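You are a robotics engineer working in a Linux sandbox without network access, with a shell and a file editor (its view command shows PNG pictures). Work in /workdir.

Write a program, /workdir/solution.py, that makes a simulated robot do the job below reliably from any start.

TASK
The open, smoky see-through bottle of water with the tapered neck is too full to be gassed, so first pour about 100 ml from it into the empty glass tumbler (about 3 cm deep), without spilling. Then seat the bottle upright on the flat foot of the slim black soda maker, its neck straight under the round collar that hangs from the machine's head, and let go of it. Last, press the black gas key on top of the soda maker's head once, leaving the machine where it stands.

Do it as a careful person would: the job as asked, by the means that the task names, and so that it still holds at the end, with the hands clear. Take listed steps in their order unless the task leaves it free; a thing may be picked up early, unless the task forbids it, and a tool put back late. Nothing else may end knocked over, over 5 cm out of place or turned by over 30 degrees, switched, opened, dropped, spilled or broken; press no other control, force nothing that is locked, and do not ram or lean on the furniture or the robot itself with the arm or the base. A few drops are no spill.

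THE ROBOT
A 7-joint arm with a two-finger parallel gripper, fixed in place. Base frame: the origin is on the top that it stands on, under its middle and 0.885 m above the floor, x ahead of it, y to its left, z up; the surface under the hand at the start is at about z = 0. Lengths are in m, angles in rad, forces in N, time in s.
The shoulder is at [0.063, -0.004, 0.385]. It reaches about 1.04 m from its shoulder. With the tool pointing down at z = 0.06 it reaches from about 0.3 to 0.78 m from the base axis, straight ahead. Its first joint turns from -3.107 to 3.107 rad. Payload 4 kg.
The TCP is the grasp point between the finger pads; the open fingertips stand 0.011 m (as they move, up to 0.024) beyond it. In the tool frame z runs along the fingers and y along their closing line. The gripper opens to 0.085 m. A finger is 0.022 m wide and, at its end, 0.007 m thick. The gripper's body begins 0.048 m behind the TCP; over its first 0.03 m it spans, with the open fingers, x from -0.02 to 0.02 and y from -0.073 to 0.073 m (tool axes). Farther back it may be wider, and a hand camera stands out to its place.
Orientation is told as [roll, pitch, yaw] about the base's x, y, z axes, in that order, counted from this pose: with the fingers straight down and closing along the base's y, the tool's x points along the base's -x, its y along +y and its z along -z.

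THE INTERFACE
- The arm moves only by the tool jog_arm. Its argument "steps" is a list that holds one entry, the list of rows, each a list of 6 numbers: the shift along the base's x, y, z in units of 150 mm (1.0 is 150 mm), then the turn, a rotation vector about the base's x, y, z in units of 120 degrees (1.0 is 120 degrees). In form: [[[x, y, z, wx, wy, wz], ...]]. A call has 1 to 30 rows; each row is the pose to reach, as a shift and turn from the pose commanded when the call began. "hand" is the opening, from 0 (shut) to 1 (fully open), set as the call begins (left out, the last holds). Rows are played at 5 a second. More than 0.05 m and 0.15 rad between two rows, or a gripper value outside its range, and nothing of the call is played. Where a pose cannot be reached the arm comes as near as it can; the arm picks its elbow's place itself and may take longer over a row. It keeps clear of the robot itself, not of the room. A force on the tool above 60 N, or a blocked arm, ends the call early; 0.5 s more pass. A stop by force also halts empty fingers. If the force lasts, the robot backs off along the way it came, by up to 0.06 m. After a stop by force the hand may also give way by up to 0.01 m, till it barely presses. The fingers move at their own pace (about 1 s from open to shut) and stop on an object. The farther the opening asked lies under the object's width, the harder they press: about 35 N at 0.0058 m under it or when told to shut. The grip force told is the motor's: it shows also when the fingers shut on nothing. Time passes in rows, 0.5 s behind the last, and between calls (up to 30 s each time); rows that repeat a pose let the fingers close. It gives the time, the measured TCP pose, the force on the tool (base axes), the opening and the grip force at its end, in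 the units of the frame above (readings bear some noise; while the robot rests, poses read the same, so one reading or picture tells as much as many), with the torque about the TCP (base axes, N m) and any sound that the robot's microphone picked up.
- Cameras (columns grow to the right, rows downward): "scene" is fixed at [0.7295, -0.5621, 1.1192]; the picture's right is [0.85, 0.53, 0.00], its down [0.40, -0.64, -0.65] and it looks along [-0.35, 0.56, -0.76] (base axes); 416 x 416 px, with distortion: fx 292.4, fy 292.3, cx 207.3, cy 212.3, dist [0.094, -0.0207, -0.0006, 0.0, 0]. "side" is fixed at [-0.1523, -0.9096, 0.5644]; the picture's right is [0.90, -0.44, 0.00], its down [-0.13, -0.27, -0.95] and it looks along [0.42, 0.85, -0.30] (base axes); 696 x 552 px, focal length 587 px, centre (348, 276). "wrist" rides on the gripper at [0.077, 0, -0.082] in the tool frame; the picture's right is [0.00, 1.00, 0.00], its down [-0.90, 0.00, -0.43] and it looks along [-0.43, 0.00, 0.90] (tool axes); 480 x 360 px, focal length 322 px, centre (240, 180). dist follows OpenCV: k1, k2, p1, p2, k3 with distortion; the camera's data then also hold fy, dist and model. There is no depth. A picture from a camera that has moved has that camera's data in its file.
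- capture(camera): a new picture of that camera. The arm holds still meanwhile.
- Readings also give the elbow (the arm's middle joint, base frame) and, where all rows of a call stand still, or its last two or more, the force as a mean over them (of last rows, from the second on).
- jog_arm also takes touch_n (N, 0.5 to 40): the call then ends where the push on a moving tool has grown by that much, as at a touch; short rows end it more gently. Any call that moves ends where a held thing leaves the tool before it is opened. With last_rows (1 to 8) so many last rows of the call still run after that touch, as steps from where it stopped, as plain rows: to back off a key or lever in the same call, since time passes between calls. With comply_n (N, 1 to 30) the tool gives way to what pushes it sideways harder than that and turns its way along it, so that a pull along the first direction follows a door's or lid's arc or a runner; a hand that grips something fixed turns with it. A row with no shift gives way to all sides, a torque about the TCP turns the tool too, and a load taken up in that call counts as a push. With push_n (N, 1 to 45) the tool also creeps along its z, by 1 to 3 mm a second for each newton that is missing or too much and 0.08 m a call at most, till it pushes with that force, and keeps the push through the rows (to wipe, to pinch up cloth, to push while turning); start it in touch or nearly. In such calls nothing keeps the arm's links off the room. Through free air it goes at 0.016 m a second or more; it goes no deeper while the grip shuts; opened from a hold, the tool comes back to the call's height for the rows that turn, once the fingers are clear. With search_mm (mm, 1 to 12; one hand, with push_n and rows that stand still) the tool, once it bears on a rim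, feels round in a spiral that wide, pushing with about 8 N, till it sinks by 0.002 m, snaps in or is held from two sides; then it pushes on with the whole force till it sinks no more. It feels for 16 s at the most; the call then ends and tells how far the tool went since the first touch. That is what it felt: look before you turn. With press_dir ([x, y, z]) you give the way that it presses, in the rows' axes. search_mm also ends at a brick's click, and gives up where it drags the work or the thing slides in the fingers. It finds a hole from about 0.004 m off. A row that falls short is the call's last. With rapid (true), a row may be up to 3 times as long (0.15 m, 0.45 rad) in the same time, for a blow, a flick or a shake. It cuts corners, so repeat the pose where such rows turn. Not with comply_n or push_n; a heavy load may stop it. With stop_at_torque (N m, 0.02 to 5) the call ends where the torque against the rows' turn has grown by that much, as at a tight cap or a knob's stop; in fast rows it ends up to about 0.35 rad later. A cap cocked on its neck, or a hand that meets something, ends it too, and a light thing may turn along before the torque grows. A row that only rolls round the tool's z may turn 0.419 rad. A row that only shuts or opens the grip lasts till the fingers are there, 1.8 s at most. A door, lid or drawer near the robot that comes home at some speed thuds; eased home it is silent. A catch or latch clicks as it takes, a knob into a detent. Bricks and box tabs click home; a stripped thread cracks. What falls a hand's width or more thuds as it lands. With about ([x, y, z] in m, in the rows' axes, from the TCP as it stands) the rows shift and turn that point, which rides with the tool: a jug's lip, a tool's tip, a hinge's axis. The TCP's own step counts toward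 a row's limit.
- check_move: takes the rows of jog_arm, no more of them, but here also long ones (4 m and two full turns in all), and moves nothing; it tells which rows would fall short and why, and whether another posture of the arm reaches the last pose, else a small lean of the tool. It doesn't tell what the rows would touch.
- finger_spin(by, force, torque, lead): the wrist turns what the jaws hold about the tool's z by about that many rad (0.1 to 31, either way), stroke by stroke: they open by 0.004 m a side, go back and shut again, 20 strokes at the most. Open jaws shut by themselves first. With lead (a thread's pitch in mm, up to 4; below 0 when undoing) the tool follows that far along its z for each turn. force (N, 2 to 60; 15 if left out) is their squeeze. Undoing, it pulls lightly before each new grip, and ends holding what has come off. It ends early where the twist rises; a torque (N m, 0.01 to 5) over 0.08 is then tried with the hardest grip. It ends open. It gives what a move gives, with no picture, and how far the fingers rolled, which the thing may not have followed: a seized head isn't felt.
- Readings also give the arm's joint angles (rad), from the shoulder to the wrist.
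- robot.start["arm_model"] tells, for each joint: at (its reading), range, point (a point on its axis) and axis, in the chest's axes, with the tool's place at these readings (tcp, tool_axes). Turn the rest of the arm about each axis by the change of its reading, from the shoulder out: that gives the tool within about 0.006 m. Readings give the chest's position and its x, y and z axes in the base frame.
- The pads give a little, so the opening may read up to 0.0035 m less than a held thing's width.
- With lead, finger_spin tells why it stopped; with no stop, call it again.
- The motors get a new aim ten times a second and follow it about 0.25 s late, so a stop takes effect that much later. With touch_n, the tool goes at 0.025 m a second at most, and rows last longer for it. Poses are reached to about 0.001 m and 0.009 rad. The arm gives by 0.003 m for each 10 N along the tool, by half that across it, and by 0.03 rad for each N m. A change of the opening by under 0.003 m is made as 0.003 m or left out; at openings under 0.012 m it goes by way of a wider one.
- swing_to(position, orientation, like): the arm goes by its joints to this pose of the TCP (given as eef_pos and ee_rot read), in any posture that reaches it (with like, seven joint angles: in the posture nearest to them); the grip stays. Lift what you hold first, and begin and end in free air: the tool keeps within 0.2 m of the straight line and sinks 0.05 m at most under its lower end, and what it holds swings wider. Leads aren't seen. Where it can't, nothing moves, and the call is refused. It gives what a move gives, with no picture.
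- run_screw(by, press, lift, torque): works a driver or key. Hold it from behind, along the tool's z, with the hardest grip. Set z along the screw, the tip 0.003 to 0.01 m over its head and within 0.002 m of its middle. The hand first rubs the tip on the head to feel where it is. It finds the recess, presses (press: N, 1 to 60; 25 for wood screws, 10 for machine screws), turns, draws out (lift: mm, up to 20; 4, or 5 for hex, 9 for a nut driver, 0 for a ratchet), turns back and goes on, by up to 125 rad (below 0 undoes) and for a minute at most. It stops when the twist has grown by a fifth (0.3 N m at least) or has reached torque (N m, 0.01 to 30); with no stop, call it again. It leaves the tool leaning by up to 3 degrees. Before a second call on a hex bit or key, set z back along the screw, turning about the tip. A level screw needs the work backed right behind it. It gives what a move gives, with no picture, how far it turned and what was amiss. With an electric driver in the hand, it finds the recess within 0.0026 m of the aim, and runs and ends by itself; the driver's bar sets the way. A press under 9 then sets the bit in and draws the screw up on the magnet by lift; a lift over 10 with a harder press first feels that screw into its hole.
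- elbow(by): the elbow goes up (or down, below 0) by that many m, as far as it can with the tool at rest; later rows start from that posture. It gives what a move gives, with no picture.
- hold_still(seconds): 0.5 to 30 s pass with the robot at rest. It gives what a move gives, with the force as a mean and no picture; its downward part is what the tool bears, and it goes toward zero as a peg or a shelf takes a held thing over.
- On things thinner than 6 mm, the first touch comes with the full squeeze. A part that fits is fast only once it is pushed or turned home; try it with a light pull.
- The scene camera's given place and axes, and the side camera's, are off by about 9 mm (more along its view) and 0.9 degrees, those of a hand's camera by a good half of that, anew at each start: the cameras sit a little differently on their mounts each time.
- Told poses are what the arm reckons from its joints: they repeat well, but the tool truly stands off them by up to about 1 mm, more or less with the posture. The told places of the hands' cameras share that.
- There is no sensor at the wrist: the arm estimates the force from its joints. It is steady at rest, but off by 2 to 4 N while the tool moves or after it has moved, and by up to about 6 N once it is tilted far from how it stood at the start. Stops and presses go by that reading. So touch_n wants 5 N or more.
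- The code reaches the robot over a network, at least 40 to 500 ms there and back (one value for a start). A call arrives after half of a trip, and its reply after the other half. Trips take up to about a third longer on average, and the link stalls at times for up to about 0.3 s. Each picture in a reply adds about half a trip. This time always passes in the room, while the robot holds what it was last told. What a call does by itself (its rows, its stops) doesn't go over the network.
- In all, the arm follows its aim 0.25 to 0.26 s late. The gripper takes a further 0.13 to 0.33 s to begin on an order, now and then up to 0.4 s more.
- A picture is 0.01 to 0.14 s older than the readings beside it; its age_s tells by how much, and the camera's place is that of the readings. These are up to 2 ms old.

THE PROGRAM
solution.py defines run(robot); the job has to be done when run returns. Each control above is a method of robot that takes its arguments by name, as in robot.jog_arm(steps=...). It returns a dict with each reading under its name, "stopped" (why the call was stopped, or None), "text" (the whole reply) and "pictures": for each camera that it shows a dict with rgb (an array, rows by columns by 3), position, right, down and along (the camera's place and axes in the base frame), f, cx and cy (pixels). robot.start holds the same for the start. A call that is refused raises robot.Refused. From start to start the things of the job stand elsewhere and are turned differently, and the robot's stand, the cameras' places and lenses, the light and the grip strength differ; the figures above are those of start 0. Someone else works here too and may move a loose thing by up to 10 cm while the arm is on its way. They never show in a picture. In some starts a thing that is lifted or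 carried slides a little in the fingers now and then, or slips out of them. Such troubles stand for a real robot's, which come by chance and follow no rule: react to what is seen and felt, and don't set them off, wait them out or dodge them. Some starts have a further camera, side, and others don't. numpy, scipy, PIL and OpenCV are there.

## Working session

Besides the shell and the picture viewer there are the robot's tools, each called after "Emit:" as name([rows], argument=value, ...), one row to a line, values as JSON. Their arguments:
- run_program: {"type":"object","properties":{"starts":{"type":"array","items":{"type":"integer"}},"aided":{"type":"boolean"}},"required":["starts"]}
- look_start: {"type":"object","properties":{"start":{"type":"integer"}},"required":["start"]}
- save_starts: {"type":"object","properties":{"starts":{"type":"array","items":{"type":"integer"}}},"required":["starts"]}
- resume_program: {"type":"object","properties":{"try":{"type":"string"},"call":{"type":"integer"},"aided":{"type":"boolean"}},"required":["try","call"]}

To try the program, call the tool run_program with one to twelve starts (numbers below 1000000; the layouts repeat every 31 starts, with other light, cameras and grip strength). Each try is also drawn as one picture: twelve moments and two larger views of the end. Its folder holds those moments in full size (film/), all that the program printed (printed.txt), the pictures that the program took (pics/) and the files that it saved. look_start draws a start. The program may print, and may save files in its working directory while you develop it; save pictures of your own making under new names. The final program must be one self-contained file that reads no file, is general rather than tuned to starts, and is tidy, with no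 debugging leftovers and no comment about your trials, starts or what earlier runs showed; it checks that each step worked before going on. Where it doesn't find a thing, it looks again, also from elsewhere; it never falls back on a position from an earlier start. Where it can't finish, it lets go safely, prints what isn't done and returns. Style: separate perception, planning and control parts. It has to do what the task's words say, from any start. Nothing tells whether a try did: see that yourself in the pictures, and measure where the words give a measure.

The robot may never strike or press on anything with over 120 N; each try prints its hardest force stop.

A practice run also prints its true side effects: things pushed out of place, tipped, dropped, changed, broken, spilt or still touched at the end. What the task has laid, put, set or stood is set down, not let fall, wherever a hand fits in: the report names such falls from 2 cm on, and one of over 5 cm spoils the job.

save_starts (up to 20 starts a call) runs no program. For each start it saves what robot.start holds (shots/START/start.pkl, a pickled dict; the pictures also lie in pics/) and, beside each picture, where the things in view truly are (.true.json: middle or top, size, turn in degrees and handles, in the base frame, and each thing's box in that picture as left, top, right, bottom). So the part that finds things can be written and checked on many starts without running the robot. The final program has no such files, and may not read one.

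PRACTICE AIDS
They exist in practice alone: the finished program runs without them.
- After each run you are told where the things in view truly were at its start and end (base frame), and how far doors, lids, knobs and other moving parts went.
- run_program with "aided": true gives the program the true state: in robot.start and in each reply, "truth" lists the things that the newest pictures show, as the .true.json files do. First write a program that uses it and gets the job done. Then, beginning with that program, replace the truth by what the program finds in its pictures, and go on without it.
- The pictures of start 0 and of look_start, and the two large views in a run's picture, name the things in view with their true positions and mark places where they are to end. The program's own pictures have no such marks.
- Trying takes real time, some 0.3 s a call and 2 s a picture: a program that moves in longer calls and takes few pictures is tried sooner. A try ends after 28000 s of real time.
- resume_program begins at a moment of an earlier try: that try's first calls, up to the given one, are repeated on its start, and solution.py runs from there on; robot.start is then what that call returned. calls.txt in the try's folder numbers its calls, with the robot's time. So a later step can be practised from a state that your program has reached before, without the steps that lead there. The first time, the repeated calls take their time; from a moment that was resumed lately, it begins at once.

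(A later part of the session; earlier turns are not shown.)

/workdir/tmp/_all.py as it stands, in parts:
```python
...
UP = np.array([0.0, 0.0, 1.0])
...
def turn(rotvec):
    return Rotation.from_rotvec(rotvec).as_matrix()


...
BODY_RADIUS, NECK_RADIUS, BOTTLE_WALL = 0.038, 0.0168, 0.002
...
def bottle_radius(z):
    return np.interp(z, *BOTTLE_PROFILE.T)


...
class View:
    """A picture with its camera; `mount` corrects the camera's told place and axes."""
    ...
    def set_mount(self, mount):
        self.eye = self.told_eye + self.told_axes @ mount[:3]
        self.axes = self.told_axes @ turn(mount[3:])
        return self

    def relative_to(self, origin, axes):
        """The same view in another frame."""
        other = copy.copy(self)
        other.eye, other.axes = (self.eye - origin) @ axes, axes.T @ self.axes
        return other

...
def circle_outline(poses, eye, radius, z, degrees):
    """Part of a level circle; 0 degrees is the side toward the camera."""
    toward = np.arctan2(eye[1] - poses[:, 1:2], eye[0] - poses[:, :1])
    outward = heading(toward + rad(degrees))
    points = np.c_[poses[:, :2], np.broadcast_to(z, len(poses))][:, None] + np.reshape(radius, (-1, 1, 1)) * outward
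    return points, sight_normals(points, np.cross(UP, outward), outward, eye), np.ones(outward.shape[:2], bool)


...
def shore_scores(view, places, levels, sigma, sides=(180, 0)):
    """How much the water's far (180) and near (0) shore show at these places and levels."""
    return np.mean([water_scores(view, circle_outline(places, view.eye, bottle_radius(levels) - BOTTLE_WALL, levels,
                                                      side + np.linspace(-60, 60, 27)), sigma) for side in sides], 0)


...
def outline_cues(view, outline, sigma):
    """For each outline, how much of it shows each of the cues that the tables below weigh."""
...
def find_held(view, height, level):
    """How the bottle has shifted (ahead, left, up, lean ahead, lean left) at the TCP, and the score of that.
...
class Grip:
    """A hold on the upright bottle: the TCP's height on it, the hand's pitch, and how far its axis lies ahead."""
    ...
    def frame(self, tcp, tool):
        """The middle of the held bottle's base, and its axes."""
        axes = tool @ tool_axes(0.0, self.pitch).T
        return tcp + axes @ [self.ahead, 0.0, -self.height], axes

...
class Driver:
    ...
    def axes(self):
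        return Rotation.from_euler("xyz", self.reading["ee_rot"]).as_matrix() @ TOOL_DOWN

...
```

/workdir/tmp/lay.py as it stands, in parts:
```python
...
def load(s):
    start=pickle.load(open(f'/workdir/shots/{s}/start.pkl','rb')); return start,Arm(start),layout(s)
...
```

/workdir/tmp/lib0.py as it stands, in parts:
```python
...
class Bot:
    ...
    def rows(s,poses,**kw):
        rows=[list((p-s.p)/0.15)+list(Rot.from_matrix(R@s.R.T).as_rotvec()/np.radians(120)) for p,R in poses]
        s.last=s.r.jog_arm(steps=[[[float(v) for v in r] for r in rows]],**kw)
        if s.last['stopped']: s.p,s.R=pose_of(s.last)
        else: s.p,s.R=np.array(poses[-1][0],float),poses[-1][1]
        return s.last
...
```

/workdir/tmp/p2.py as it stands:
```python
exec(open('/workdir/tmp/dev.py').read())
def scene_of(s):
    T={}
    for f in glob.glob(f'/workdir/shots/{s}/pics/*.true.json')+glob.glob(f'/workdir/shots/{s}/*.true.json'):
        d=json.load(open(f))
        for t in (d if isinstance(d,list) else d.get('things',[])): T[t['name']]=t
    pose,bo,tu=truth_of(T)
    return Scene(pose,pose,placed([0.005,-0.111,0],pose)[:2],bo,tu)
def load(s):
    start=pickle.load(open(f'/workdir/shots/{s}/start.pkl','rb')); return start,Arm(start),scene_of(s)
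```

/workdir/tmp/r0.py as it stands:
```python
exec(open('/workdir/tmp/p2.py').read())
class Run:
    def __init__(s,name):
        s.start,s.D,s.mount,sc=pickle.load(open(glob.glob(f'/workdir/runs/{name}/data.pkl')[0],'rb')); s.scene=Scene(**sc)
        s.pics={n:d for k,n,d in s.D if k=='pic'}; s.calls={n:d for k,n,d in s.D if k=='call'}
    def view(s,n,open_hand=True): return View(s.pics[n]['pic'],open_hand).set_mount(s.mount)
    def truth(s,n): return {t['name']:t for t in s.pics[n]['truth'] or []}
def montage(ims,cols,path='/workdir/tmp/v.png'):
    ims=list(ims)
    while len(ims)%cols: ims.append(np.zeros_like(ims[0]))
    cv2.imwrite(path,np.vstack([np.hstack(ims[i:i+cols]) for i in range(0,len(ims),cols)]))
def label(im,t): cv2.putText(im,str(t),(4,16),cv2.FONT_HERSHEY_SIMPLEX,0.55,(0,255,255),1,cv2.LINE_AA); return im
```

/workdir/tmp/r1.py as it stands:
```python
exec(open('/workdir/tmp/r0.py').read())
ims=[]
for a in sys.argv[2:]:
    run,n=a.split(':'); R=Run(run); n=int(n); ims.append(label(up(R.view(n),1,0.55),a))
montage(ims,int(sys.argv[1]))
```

View /workdir/tmp/v.png

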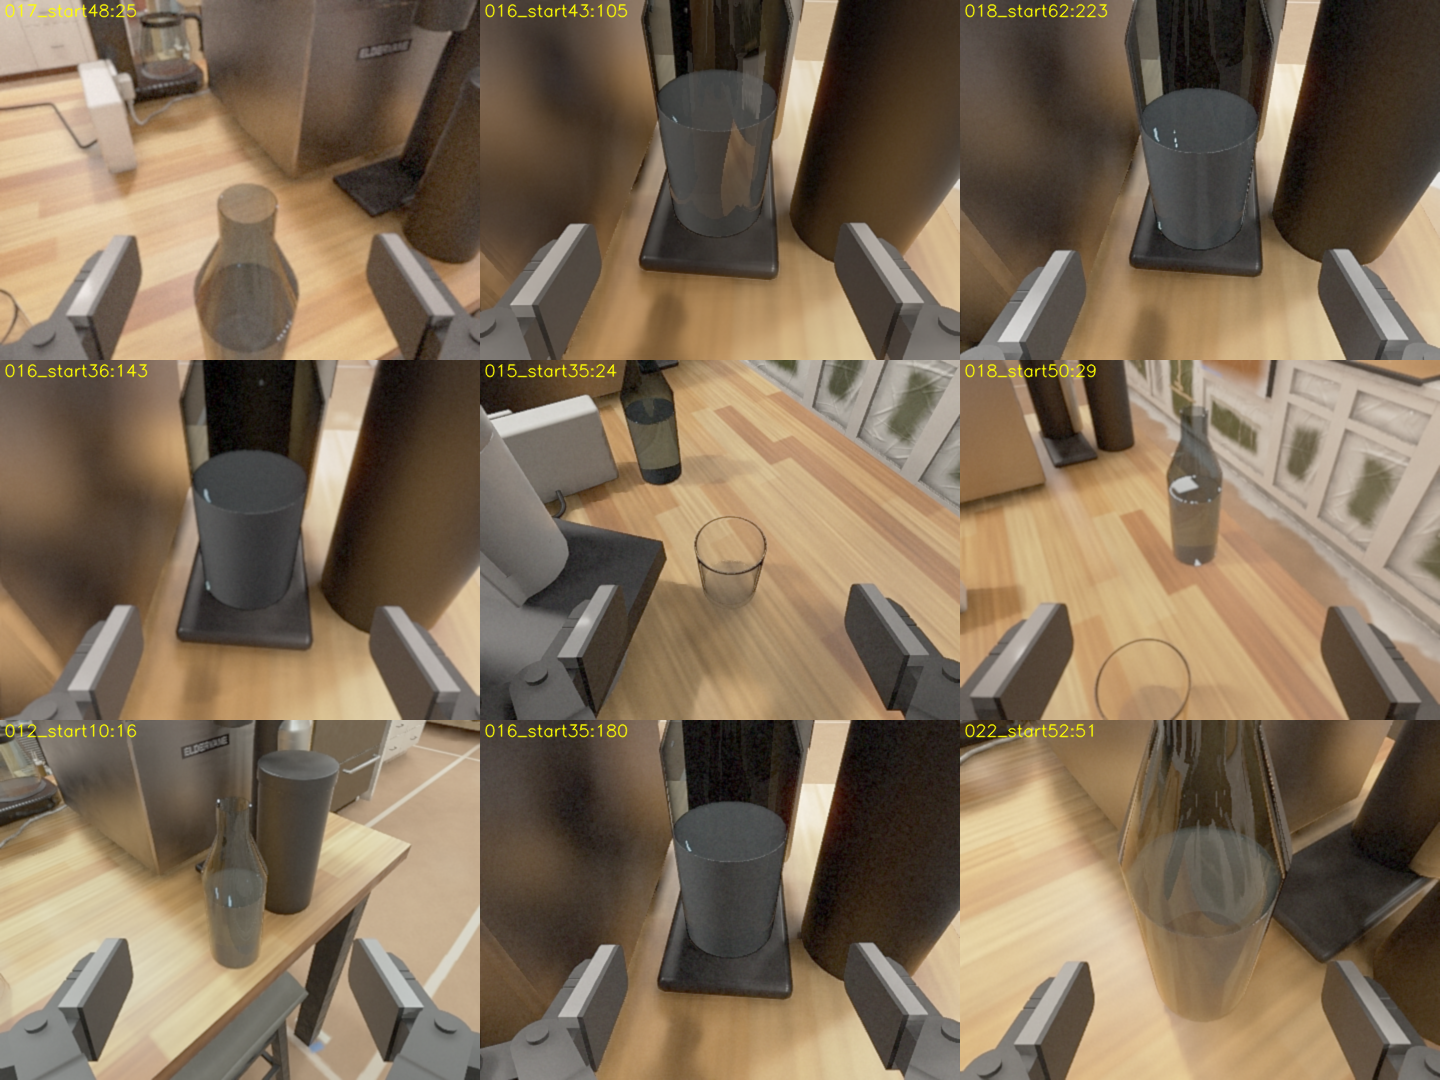

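```bash
cd /workdir && awk '$1>160 && $1<236' runs/022_start54/log.txt | sed 's/  */ /g' | cut -c1-200; cat tmp/y2.py
```

```text
 164.2 . #84 rows 18 tcp [0.3034, -0.2169, 0.0936] F [1.0, -0.3, -6.0] op 0.0741 gf 24 
 164.2 . #85 picture wrist soda bottle [0.281, -0.21, 0.108] 56 tumbler [0.191, -0.171, 0.046] 
 164.2 < find_held 0.0830 None = ([0.0015, 0.0002, -0.0015, -0.0178, 0.0], 0.5502) cpu 1.1
 164.2 < rim_missing [0.1909, -0.171] [0.3649, -0.2474, 0.0468] <(3, 3)> = False cpu 0.0
 164.2 < held_shift Grip(0.0830 13.0 0.0030) = [0.0015, 0.0002, -0.0015, -0.0178, 0.0] cpu 1.1
 164.2 < check_grip 0.0280 = False cpu 1.1
 164.2 > tilt [0.3005, -0.2199, 0.015, -2.2515] 1.2905 spin=0.3000
 167.8 . #86 rows 9 tcp [0.3146, -0.2231, 0.1087] F [2.1, -0.1, -7.3] op 0.0741 gf 24 
 167.8 > tilt [0.3005, -0.2199, 0.015, -2.2515] 1.4354 spin=0.0600
 172.4 . #87 rows 20 tcp [0.3165, -0.2238, 0.1192] F [1.4, 0.0, -5.3] op 0.0741 gf 24 
 172.4 > tilt [0.3005, -0.2199, 0.015, -2.2515] 1.4476 spin=0.0300
 174.0 . #88 rows 5 tcp [0.3166, -0.2236, 0.1205] F [1.9, -0.4, -6.4] op 0.0741 gf 23 
 179.6 . #89 {'seconds': 5.0} tcp [0.3162, -0.2241, 0.1208] F [1.5, 0.1, -5.6] op 0.0741 gf 24 
 179.6 > tilt [0.3005, -0.2199, 0.015, -2.2515] 0.9774 
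 182.0 . #90 rows 9 tcp [0.3026, -0.2172, 0.0939] F [1.8, -0.4, -5.3] op 0.0732 gf 22 
 182.0 . #91 picture wrist soda bottle [0.282, -0.211, 0.109] 55 tumbler [0.191, -0.171, 0.046] 
 182.0 < find_held 0.0830 None = ([0.001, 0.0004, -0.0021, -0.0178, 0.0019], 0.5564) cpu 1.5
 182.0 < rim_missing [0.1909, -0.171] [0.3638, -0.2474, 0.0466] <(3, 3)> = False cpu 0.0
 182.0 < held_shift Grip(0.0830 13.0 0.0030) = [0.001, 0.0004, -0.0021, -0.0178, 0.0019] cpu 1.5
 182.0 < check_grip inf = False cpu 1.5
 182.0 > tilt [0.3005, -0.2199, 0.015, -2.2515] 0.0000 
 187.6 . #92 rows 17 tcp [0.3025, -0.2172, 0.0982] F [0.8, -0.6, -6.0] op 0.0732 gf 23 
 188.4 . #93 rows 1 tcp [0.3023, -0.2177, 0.0982] F [1.3, -0.7, -5.5] op 0.0732 gf 23 
 188.4 . #94 picture wrist soda bottle [0.301, -0.22, 0.125] 1 tumbler [0.191, -0.171, 0.046] 
 188.4 < find_held 0.0830 None = ([0.0004, 0.0003, -0.0007, -0.0251, 0.0013], 0.5477) cpu 1.5
 188.4 < rim_missing [0.1909, -0.171] [0.3003, -0.2202, 0.0152] <(3, 3)> = False cpu 0.0
 188.4 < held_shift Grip(0.0830 13.0 0.0030) = [0.0004, 0.0003, -0.0007, -0.0251, 0.0013] cpu 1.5
 188.4 < check_grip 0.0280 = False cpu 1.5
 188.4 . #95 picture wrist soda bottle [0.301, -0.22, 0.126] 1 tumbler [0.191, -0.171, 0.046] 
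 188.4 < find_held 0.0830 None = ([0.0001, 0.0003, -0.0001, -0.018, 0.0013], 0.5386) cpu 1.4
 188.4 < water_level sides=(180) = 0.0973 cpu 0.0
 188.4 < held_level Grip(0.0830 13.0 0.0030) = 0.0973 cpu 1.4
 188.4 > pour_out [0.3005, -0.2199, 0.015, -2.2515] 1.4569 
 188.4 > tilt [0.3005, -0.2199, 0.015, -2.2515] 0.9774 
 195.7 . #96 rows 18 tcp [0.303, -0.2178, 0.093] F [1.2, 0.5, -6.5] op 0.0732 gf 22 
 195.7 . #97 picture wrist soda bottle [0.282, -0.211, 0.108] 55 tumbler [0.191, -0.171, 0.046] 
 195.7 < find_held 0.0830 None = ([0.0008, 0.0003, -0.0019, -0.0139, -0.001], 0.5689) cpu 1.2
 195.7 < rim_missing [0.1909, -0.171] [0.3644, -0.2474, 0.0456] <(3, 3)> = False cpu 0.0
 195.7 < held_shift Grip(0.0830 13.0 0.0030) = [0.0008, 0.0003, -0.0019, -0.0139, -0.001] cpu 1.2
 195.7 < check_grip 0.0280 = False cpu 1.2
 195.7 > tilt [0.3005, -0.2199, 0.015, -2.2515] 1.2999 spin=0.3000
 199.3 . #98 rows 9 tcp [0.3151, -0.223, 0.1085] F [1.8, -0.7, -5.2] op 0.0732 gf 22 
 199.3 > tilt [0.3005, -0.2199, 0.015, -2.2515] 1.4447 spin=0.0600
 203.8 . #99 rows 19 tcp [0.3163, -0.2239, 0.1208] F [2.4, -0.7, -5.3] op 0.0732 gf 22 
 203.8 > tilt [0.3005, -0.2199, 0.015, -2.2515] 1.4569 spin=0.0300
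 205.4 . #100 rows 5 tcp [0.3164, -0.2237, 0.1221] F [2.2, -1.4, -5.9] op 0.0732 gf 22 
 211.0 . #101 {'seconds': 5.0} tcp [0.3164, -0.2237, 0.1221] F [2.0, -1.5, -5.7] op 0.0732 gf 22 
 211.0 > tilt [0.3005, -0.2199, 0.015, -2.2515] 0.9774 
 213.4 . #102 rows 9 tcp [0.303, -0.2181, 0.0935] F [1.4, -0.8, -5.7] op 0.0729 gf 21 
 213.4 . #103 picture wrist soda bottle [0.285, -0.21, 0.107] 54 tumbler [0.191, -0.171, 0.046] 
 213.4 < find_held 0.0830 None = ([0.0068, 0.0002, 0.0036, -0.0509, -0.0005], 0.4717) cpu 1.5
 213.4 < rim_missing [0.1909, -0.171] [0.3642, -0.2486, 0.0464] <(3, 3)> = False cpu 0.0
 213.4 < held_shift Grip(0.0830 13.0 0.0030) = [0.0068, 0.0002, 0.0036, -0.0509, -0.0005] cpu 1.5
 213.4 ! check_grip Setback the bottle slid in the fingers
 213.4 > tilt [0.3005, -0.2199, 0.015, -2.2515] 0.0000 
 219.3 . #104 rows 18 tcp [0.3064, -0.2116, 0.0941] F [0.7, -0.2, -5.0] op 0.0729 gf 21 
 220.1 . #105 rows 1 tcp [0.3064, -0.2125, 0.0945] F [0.8, 0.1, -5.5] op 0.0729 gf 20 
 220.1 . #106 picture wrist soda bottle [0.307, -0.213, 0.119] 7 tumbler [0.191, -0.171, 0.046] 
 220.1 < find_held 0.0794 None = ([-0.0063, 0.0002, -0.0067, -0.1159, 0.0039], 0.5165) cpu 1.5
 220.1 < rim_missing [0.1909, -0.171] [0.3, -0.2203, 0.0151] <(3, 3)> = False cpu 0.0
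 220.1 < held_shift Grip(0.0794 13.0 0.0098) = [-0.0063, 0.0002, -0.0067, -0.1159, 0.0039] cpu 1.5
 220.1 < check_grip 0.0280 = True cpu 1.5
 222.8 . #107 rows 3 tcp [0.3029, -0.2166, 0.1015] F [1.9, 0.2, -6.2] op 0.0729 gf 20 
 222.8 . #108 picture wrist soda bottle [0.302, -0.219, 0.126] 1 tumbler [0.191, -0.171, 0.046] 
 222.8 < find_held 0.0861 None = ([-0.0004, 0.0005, -0.0001, -0.0011, 0.0041], 0.5720) cpu 1.4
 222.8 < rim_missing [0.1909, -0.171] [0.3006, -0.2189, 0.0154] <(3, 3)> = False cpu 0.0
 222.8 < held_shift Grip(0.0861 19.6 0.0035) = [-0.0004, 0.0005, -0.0001, -0.0011, 0.0041] cpu 1.4
 222.8 < check_grip 0.0280 = False cpu 1.4
 222.8 . #109 picture wrist soda bottle [0.302, -0.219, 0.126] 1 tumbler [0.191, -0.171, 0.046] 
 222.8 < find_held 0.0861 None = ([-0.0005, 0.0003, -0.0003, 0.0008, 0.0059], 0.5676) cpu 1.4
 222.8 < water_level sides=(180) = 0.0954 cpu 0.0
 222.8 < held_level Grip(0.0861 19.6 0.0035) = 0.0954 cpu 1.4
 222.8 > set_down 
 222.8 > lower 
 227.4 . #110 rows 4 {'touch_n': 8.0} tcp [0.3028, -0.2172, 0.0914] F [1.5, -0.2, -4.9] op 0.0729 gf 21 
 229.4 . #111 rows 14 {'touch_n': 6.0} tcp [0.3026, -0.2171, 0.0872] F [0.9, -0.5, -4.9] op 0.0729 STOP stopped in row 7: the force on the tool changed by as much as was asked; the commanded pos gf 21
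 231.1 . #112 rows 1 {'hand': 1.0} tcp [0.3025, -0.2171, 0.0872] F [0.6, -0.3, -1.0] op 0.0852 gf 0 
 234.5 . #113 rows 14 tcp [0.3716, -0.1311, 0.1328] F [1.4, -0.3, -1.2] op 0.0852 gf 0 
 234.5 > open_hand 
 234.5 > look_ahead 
 234.5 . #114 picture wrist soda bottle [0.301, -0.219, 0.111] tumbler [0.191, -0.171, 0.046] 
 234.5 < fit_outline bottle_outline [0.2934, -0.2194] = ([0.3008, -0.2185], 0.8485) cpu 0.0
 234.5 < search_near bottle_outline [0.3004, -0.2194] 0.0210 = ([0.3008, -0.2185], 0.8485) cpu 0.1
 234.5 < water_level = 0.0962 cpu 0.0
 234.5 < locate_bottle = True cpu 0.1
 234.5 < rim_missing [0.1909, -0.171] [0.3008, -0.2185, 0.0] <(3, 3)> = False cpu 0.0
 234.5 < look_ahead = True cpu 0.1
 234.5 > attempt seat 2 
 234.5 > seat 
 234.5 > rise 
"""true in-hand shifts between consecutive held pictures"""
exec(open('/workdir/tmp/r0.py').read())
import os
for pat in sys.argv[1:]:
 for d in sorted(glob.glob('/workdir/runs/'+pat)):
    name=os.path.basename(d); R=Run(name); prev=None; holds=0; held=0
    for n in sorted(R.pics):
        p=R.pics[n]; T=R.truth(n).get('soda bottle')
        if not p['grip']: prev=None; continue
        if not T: continue
        c=(np.array(T['centre'])-p['tcp'])@p['axes']; clock=R.calls[max(k for k in R.calls if k<n)]['clock']
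        g=Grip(**p['grip']); base,axes=g.frame(p['tcp'],p['axes'])
        if prev is None: holds+=1; prev=((base+0.111*axes[:,2]-p['tcp'])@p['axes'],p['tcp'],clock,0)
        dc=(c-prev[0])@p['axes'].T@axes*1000
        if np.abs(dc).max()>5 or abs(T['tilt']-np.degrees(np.arccos(min(1,axes[2,2]))))>5:
            print(name,'hold',holds,'#%d'%n,'t %.0f dt %.1f'%(clock,clock-prev[2]),'shift',np.round(dc,0),'tilt',T['tilt'],'travel',np.round((p['tcp']-prev[1])@axes*1000),'z',T['centre'][2])
        prev=(c,p['tcp'],clock,T['tilt'])
```

```bash
cd /workdir && python tmp/r1.py 3 022_start54:85 022_start54:95 022_start54:97 022_start54:103 022_start54:106 022_start54:109 016_start33:102 018_start69:87 017_start49:171
```

```text
(no output)
```

View /workdir/tmp/v.png

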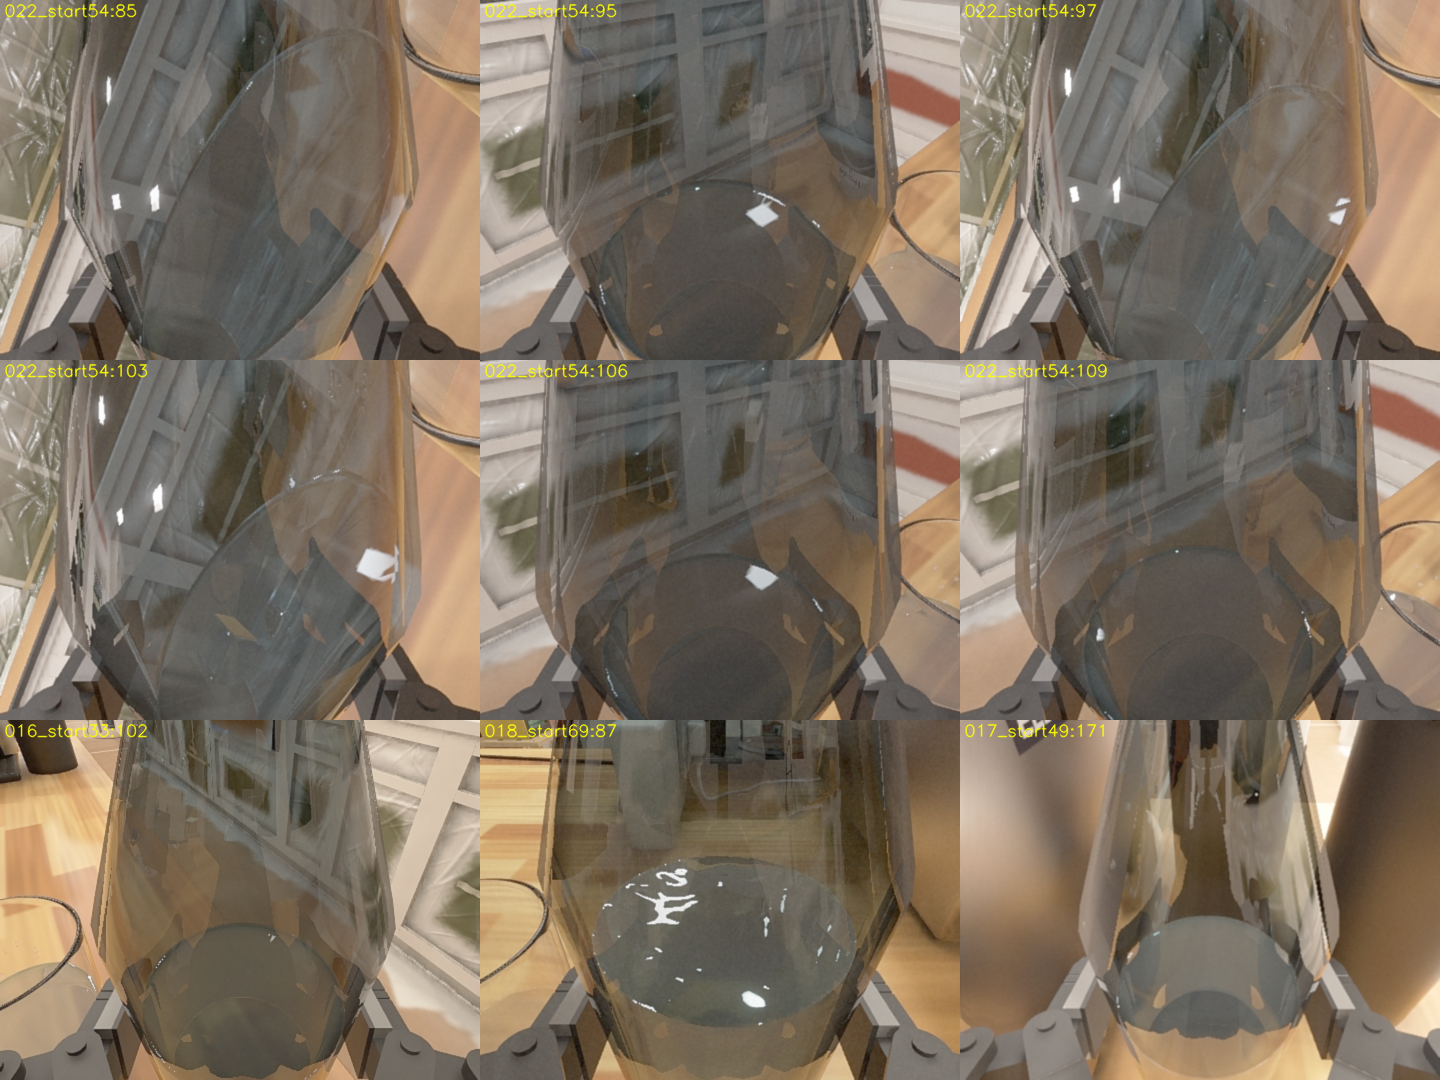

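```bash
cd /workdir && cat > tmp/h1.py <<'E'
"""collect views of the held bottle"""
exec(open('/workdir/tmp/r0.py').read())
import re,os
cv2.setNumThreads(1)
os.makedirs('/workdir/tmp/hs',exist_ok=True)
LV=pickle.load(open('/workdir/tmp/LV.pkl','rb'))
for d in sorted(glob.glob('/workdir/runs/01[2-9]*')+glob.glob('/workdir/runs/022*'))[int(sys.argv[1])::2]:
    name=os.path.basename(d); R=Run(name); L=open(d+'/log.txt').read().split('\n'); n=None; pours=[]; hl={}
    for line in L:
        m=re.search(r'#(\d+) picture',line)
        if m: n=int(m.group(1))
        if '> pour_out' in line: pours.append(n)
        if '< held_level' in line: hl[n]=line.split('=')[-1].split()[0]
    lv=[np.median([e['true'] for e in LV if e['run']==name and e['after']==a] or [np.nan]) for a in (False,True)]
    out=[]
    for n,p in sorted(R.pics.items()):
        T=R.truth(n).get('soda bottle')
        if p.get('camera','wrist')!='wrist' or not p.get('grip') or not T: continue
        g=Grip(**{k:v for k,v in p['grip'].items() if k in ('height','pitch','ahead')}); base,axes=g.frame(p['tcp'],p['axes'])
        v=R.view(n,False).relative_to(base,axes)
        level=None if axes[2,2]<0.99 else lv[0] if not pours or n<=pours[0] else lv[1] if n>pours[-1] else None
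        if level is not None and np.isnan(level): level=None
        s,score=find_held(v,g.height,level); ax=turn([-s[4],s[3],0]); c=s[:3]+g.height*(UP-ax[:,2])+0.111*ax[:,2]
        ct=(np.array(T['centre'])-base)@axes; dt=np.degrees(np.arccos(min(1,(axes@ax[:,2])[2])))-T['tilt']
        out.append(dict(run=name,n=n,pic={k:p['pic'][k] for k in ('rgb','position','right','down','along','f','cx','cy')},mount=R.mount,base=base,axes=axes,height=g.height,level=level,old=s,score=score,err=c-ct,centre=ct,dt=dt,tilt=T['tilt'],hl=hl.get(n),lv=lv,pours=pours))
    pickle.dump(out,open(f'/workdir/tmp/hs/{name}.pkl','wb')); print(name,len(out),end='; ',flush=True)
E
(OMP_NUM_THREADS=1 python tmp/h1.py 0 & OMP_NUM_THREADS=1 python tmp/h1.py 1; wait)
```

```text
012_start10 14; 012_start11 18; 012_start12 12; 012_start4 21; 012_start6 21; 012_start7 16; 013_start13 23; 013_start14 15; 013_start17 14; 013_start15 18; 013_start19 16; 013_start18 14; 014_start31 4; 014_start34 19; 014_start39 23; 014_start40 23; 014_start42 23; 014_start44 23; 015_start31 27; 015_start32 28; 015_start33 17; 015_start35 24; 015_start36 24; 015_start37 28; 016_start31 56; 016_start33 52; 016_start35 46; 016_start36 32; 016_start38 35; 016_start41 33; 
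Still running in the background as job /tmp/bash_jobs.1000/de5502a9f75e (pid 10066).
```

```bash
cd /workdir && cat > tmp/hf.py <<'E'
exec(open('/workdir/tmp/r0.py').read())
cv2.setNumThreads(1)
def held(pat='*'):
    for f in sorted(glob.glob(f'/workdir/tmp/hs/{pat}.pkl')):
        yield from pickle.load(open(f,'rb'))
def mkh(o): return View(o['pic'],False).set_mount(o['mount']).relative_to(o['base'],o['axes'])
E
python - <<'E'
exec(open('/workdir/tmp/hf.py').read())
D=[{k:v for k,v in o.items() if k!='pic'} for o in held()]; print(len(D))
E=np.array([o['err'] for o in D])*1000; print(E.mean(0),E.std(0)); 
for run in {o['run'] for o in D}:
    k=[i for i,o in enumerate(D) if o['run']==run]; E[k]-=np.median(E[k],0)
print(E.std(0))
for i in np.argsort(-np.abs(E).max(1))[:22]: o=D[i]; print(o['run'],o['n'],np.round(E[i],1),'%.1f'%o['dt'],o['tilt'],'%.2f'%o['score'],np.round(o['old'][[0,2]]*1000,1),'%.1f'%np.degrees(o['old'][3]),o['level'] is not None)
print(np.percentile([o['score'] for o in D],[0,0.5,1,5,50]), np.percentile(np.abs([o['dt'] for o in D]),[50,95,99,100]))
print([(o['run'],o['n'],round(o['score'],2)) for o in sorted(D,key=lambda o:o['score'])[:8]])
E
```

```text
1710
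[-0.6918  0.0546  0.5075] [0.8596 0.6171 0.8836]
[0.6299 0.4797 0.7508]
015_start33 108 [  6.7   0.1 -10.2] -28.4 35 0.64 [ -7.1 -23.9] 6.9 True
022_start54 103 [9.6 0.6 7.3] 1.3 54 0.47 [6.8 3.6] -2.9 False
019_start73 92 [-0.1 -0.6 -5.2] 0.0 0 0.49 [-1.  -0.5] 0.1 False
018_start69 87 [ 0.6 -0.5 -4.9] 2.3 0 0.73 [ 1.4 -6.2] -2.2 True
019_start73 93 [ 0.3 -0.4 -4.7] 1.5 0 0.50 [-0. -0.] -1.4 False
019_start73 90 [ 0.8 -0.8 -4.5] 1.7 0 0.48 [ 0.3 -2.6] -1.5 False
019_start73 104 [ 2.  -1.1 -4.4] 2.8 1 0.75 [ 2.9 -4.5] -3.6 True
015_start33 73 [3.4 0.  3.8] -0.1 2 0.49 [3.2 1.6] 1.9 False
019_start73 105 [ 1.1 -0.1 -3.8] 1.9 1 0.74 [ 1.9 -4. ] -2.7 True
019_start73 76 [ 0.7 -0.5 -3.5] 0.6 1 0.70 [ 0.1 -1.3] -1.7 True
018_start69 47 [0.7 0.3 2.9] -1.9 2 0.95 [ 0.2 -2.3] -0.0 True
017_start49 108 [-2.9  1.   2.1] 0.2 56 0.63 [-2.   1.2] -0.1 False
017_start49 157 [-1.9  1.2  2.7] 0.6 0 0.82 [0.  1.7] 0.8 True
017_start49 40 [-2.7  0.9  2.6] 0.7 0 0.86 [1.  1.1] 0.7 True
015_start31 73 [ 1.1  0.2 -2.7] -0.1 56 0.57 [ 2.7 -1.5] -0.6 False
016_start31 111 [ 2.   1.3 -2.7] 0.1 56 0.56 [-0.9 -1.8] -1.0 False
019_start73 79 [ 1.2 -1.2 -2.6] 0.0 0 0.68 [ 0.5 -0.2] 0.0 True
015_start33 74 [ 2.6 -0.1  2.1] -1.6 2 0.53 [ 3.2 -0.1] 0.3 False
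022_start54 97 [ 2.5  0.2 -0.9] 0.6 55 0.57 [ 0.8 -1.9] -0.8 False
017_start47 98 [ 2.4 -0.1 -0.6] -0.1 56 0.59 [0.3 0.1] 0.2 False
019_start73 81 [-0.7 -2.4  0. ] -0.2 56 0.55 [-0.8  2.1] -0.6 False
015_start31 79 [ 1.1  0.4 -2.4] 0.1 55 0.51 [ 3.2 -5.5] -5.2 False
[0.4717 0.522  0.5331 0.58   0.9006] [ 0.4813  1.582   2.333  28.4409]
[('022_start54', 103, np.float64(0.47)), ('019_start73', 90, np.float64(0.48)), ('015_start33', 73, np.float64(0.49)), ('019_start73', 92, np.float64(0.49)), ('019_start73', 93, np.float64(0.5)), ('015_start31', 79, np.float64(0.51)), ('013_start13', 81, np.float64(0.51)), ('019_start64', 122, np.float64(0.52))]
```

```bash
cd /workdir && cat > tmp/h2.py <<'E'
exec(open('/workdir/tmp/hf.py').read())
levels=np.arange(0.045,0.19,0.00025); W=np.array([6,0,0,2.5,0.5,4.5]); rows=[]
def pick(s,least,frac=0.8):
    s=ndimage.gaussian_filter1d(s,1.5); peak=np.maximum(s-frac*s.max(),0)
    return (np.nan if s.max()<least or np.ptp(levels[peak>0])>0.016 else np.average(levels,weights=peak)),s.max()
for o in held():
    if o['level'] is None or np.abs(o['old'][:3]).max()>0.005 or o['tilt']>3: continue
    if o['hl'] is None and o['n']%3: continue
    s=o['old']; v=mkh(o).relative_to(s[2]*UP,np.eye(3)); P=np.tile(s[:2],(len(levels),1))
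    r=dict(run=o['run'],n=o['n'],level=o['level'],hl=o['hl'],old=pick(shore_scores(v,P,levels,1.2,(180,)),0.38))
    ol=circle_outline(P,v.eye,bottle_radius(levels)-BOTTLE_WALL,levels,180+np.linspace(-60,60,27))
    for sg in (1.0,1.5): r[sg]=pick(outline_cues(v,ol,sg)@W,0)
    rows.append(r)
pickle.dump(rows,open('/workdir/tmp/HL.pkl','wb'))
for k in ('old',1.0,1.5):
    d=np.array([r[k][0]-r['level'] for r in rows])*1000; sc=np.array([r[k][1] for r in rows]); e=d.copy()
    for run in {r['run'] for r in rows}:
        i=[j for j,r in enumerate(rows) if r['run']==run]; e[i]-=np.nanmedian(e[i])
    print(k,len(d),'none',np.isnan(d).sum(),'mean %.2f sd %.2f within run %.2f'%(np.nanmean(d),np.nanstd(d),np.nanstd(e)),'worst',np.sort(np.abs(np.nan_to_num(e)))[-6:].round(1),'score',np.percentile(sc,[0,1,5,50]).round(2))
    print('   ',[(rows[j]['run'],rows[j]['n']) for j in np.flatnonzero(np.isnan(d))][:8])
E
python tmp/h2.py
```

```text
old 501 none 1 mean -0.43 sd 0.37 within run 0.35 worst [0.9 1.  1.1 1.1 1.4 2.1] score [0.45 0.5  0.64 0.86]
    [('022_start55', 102)]
1.0 501 none 1 mean -0.30 sd 0.40 within run 0.36 worst [1.1 1.1 1.2 1.2 1.3 1.4] score [ 6.63  7.77  9.02 11.1 ]
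    [('016_start41', 83)]
1.5 501 none 1 mean -0.18 sd 0.44 within run 0.40 worst [1.4 1.4 1.6 1.8 2.  2.2] score [ 7.27  8.1   9.41 11.49]
    [('016_start41', 83)]
```

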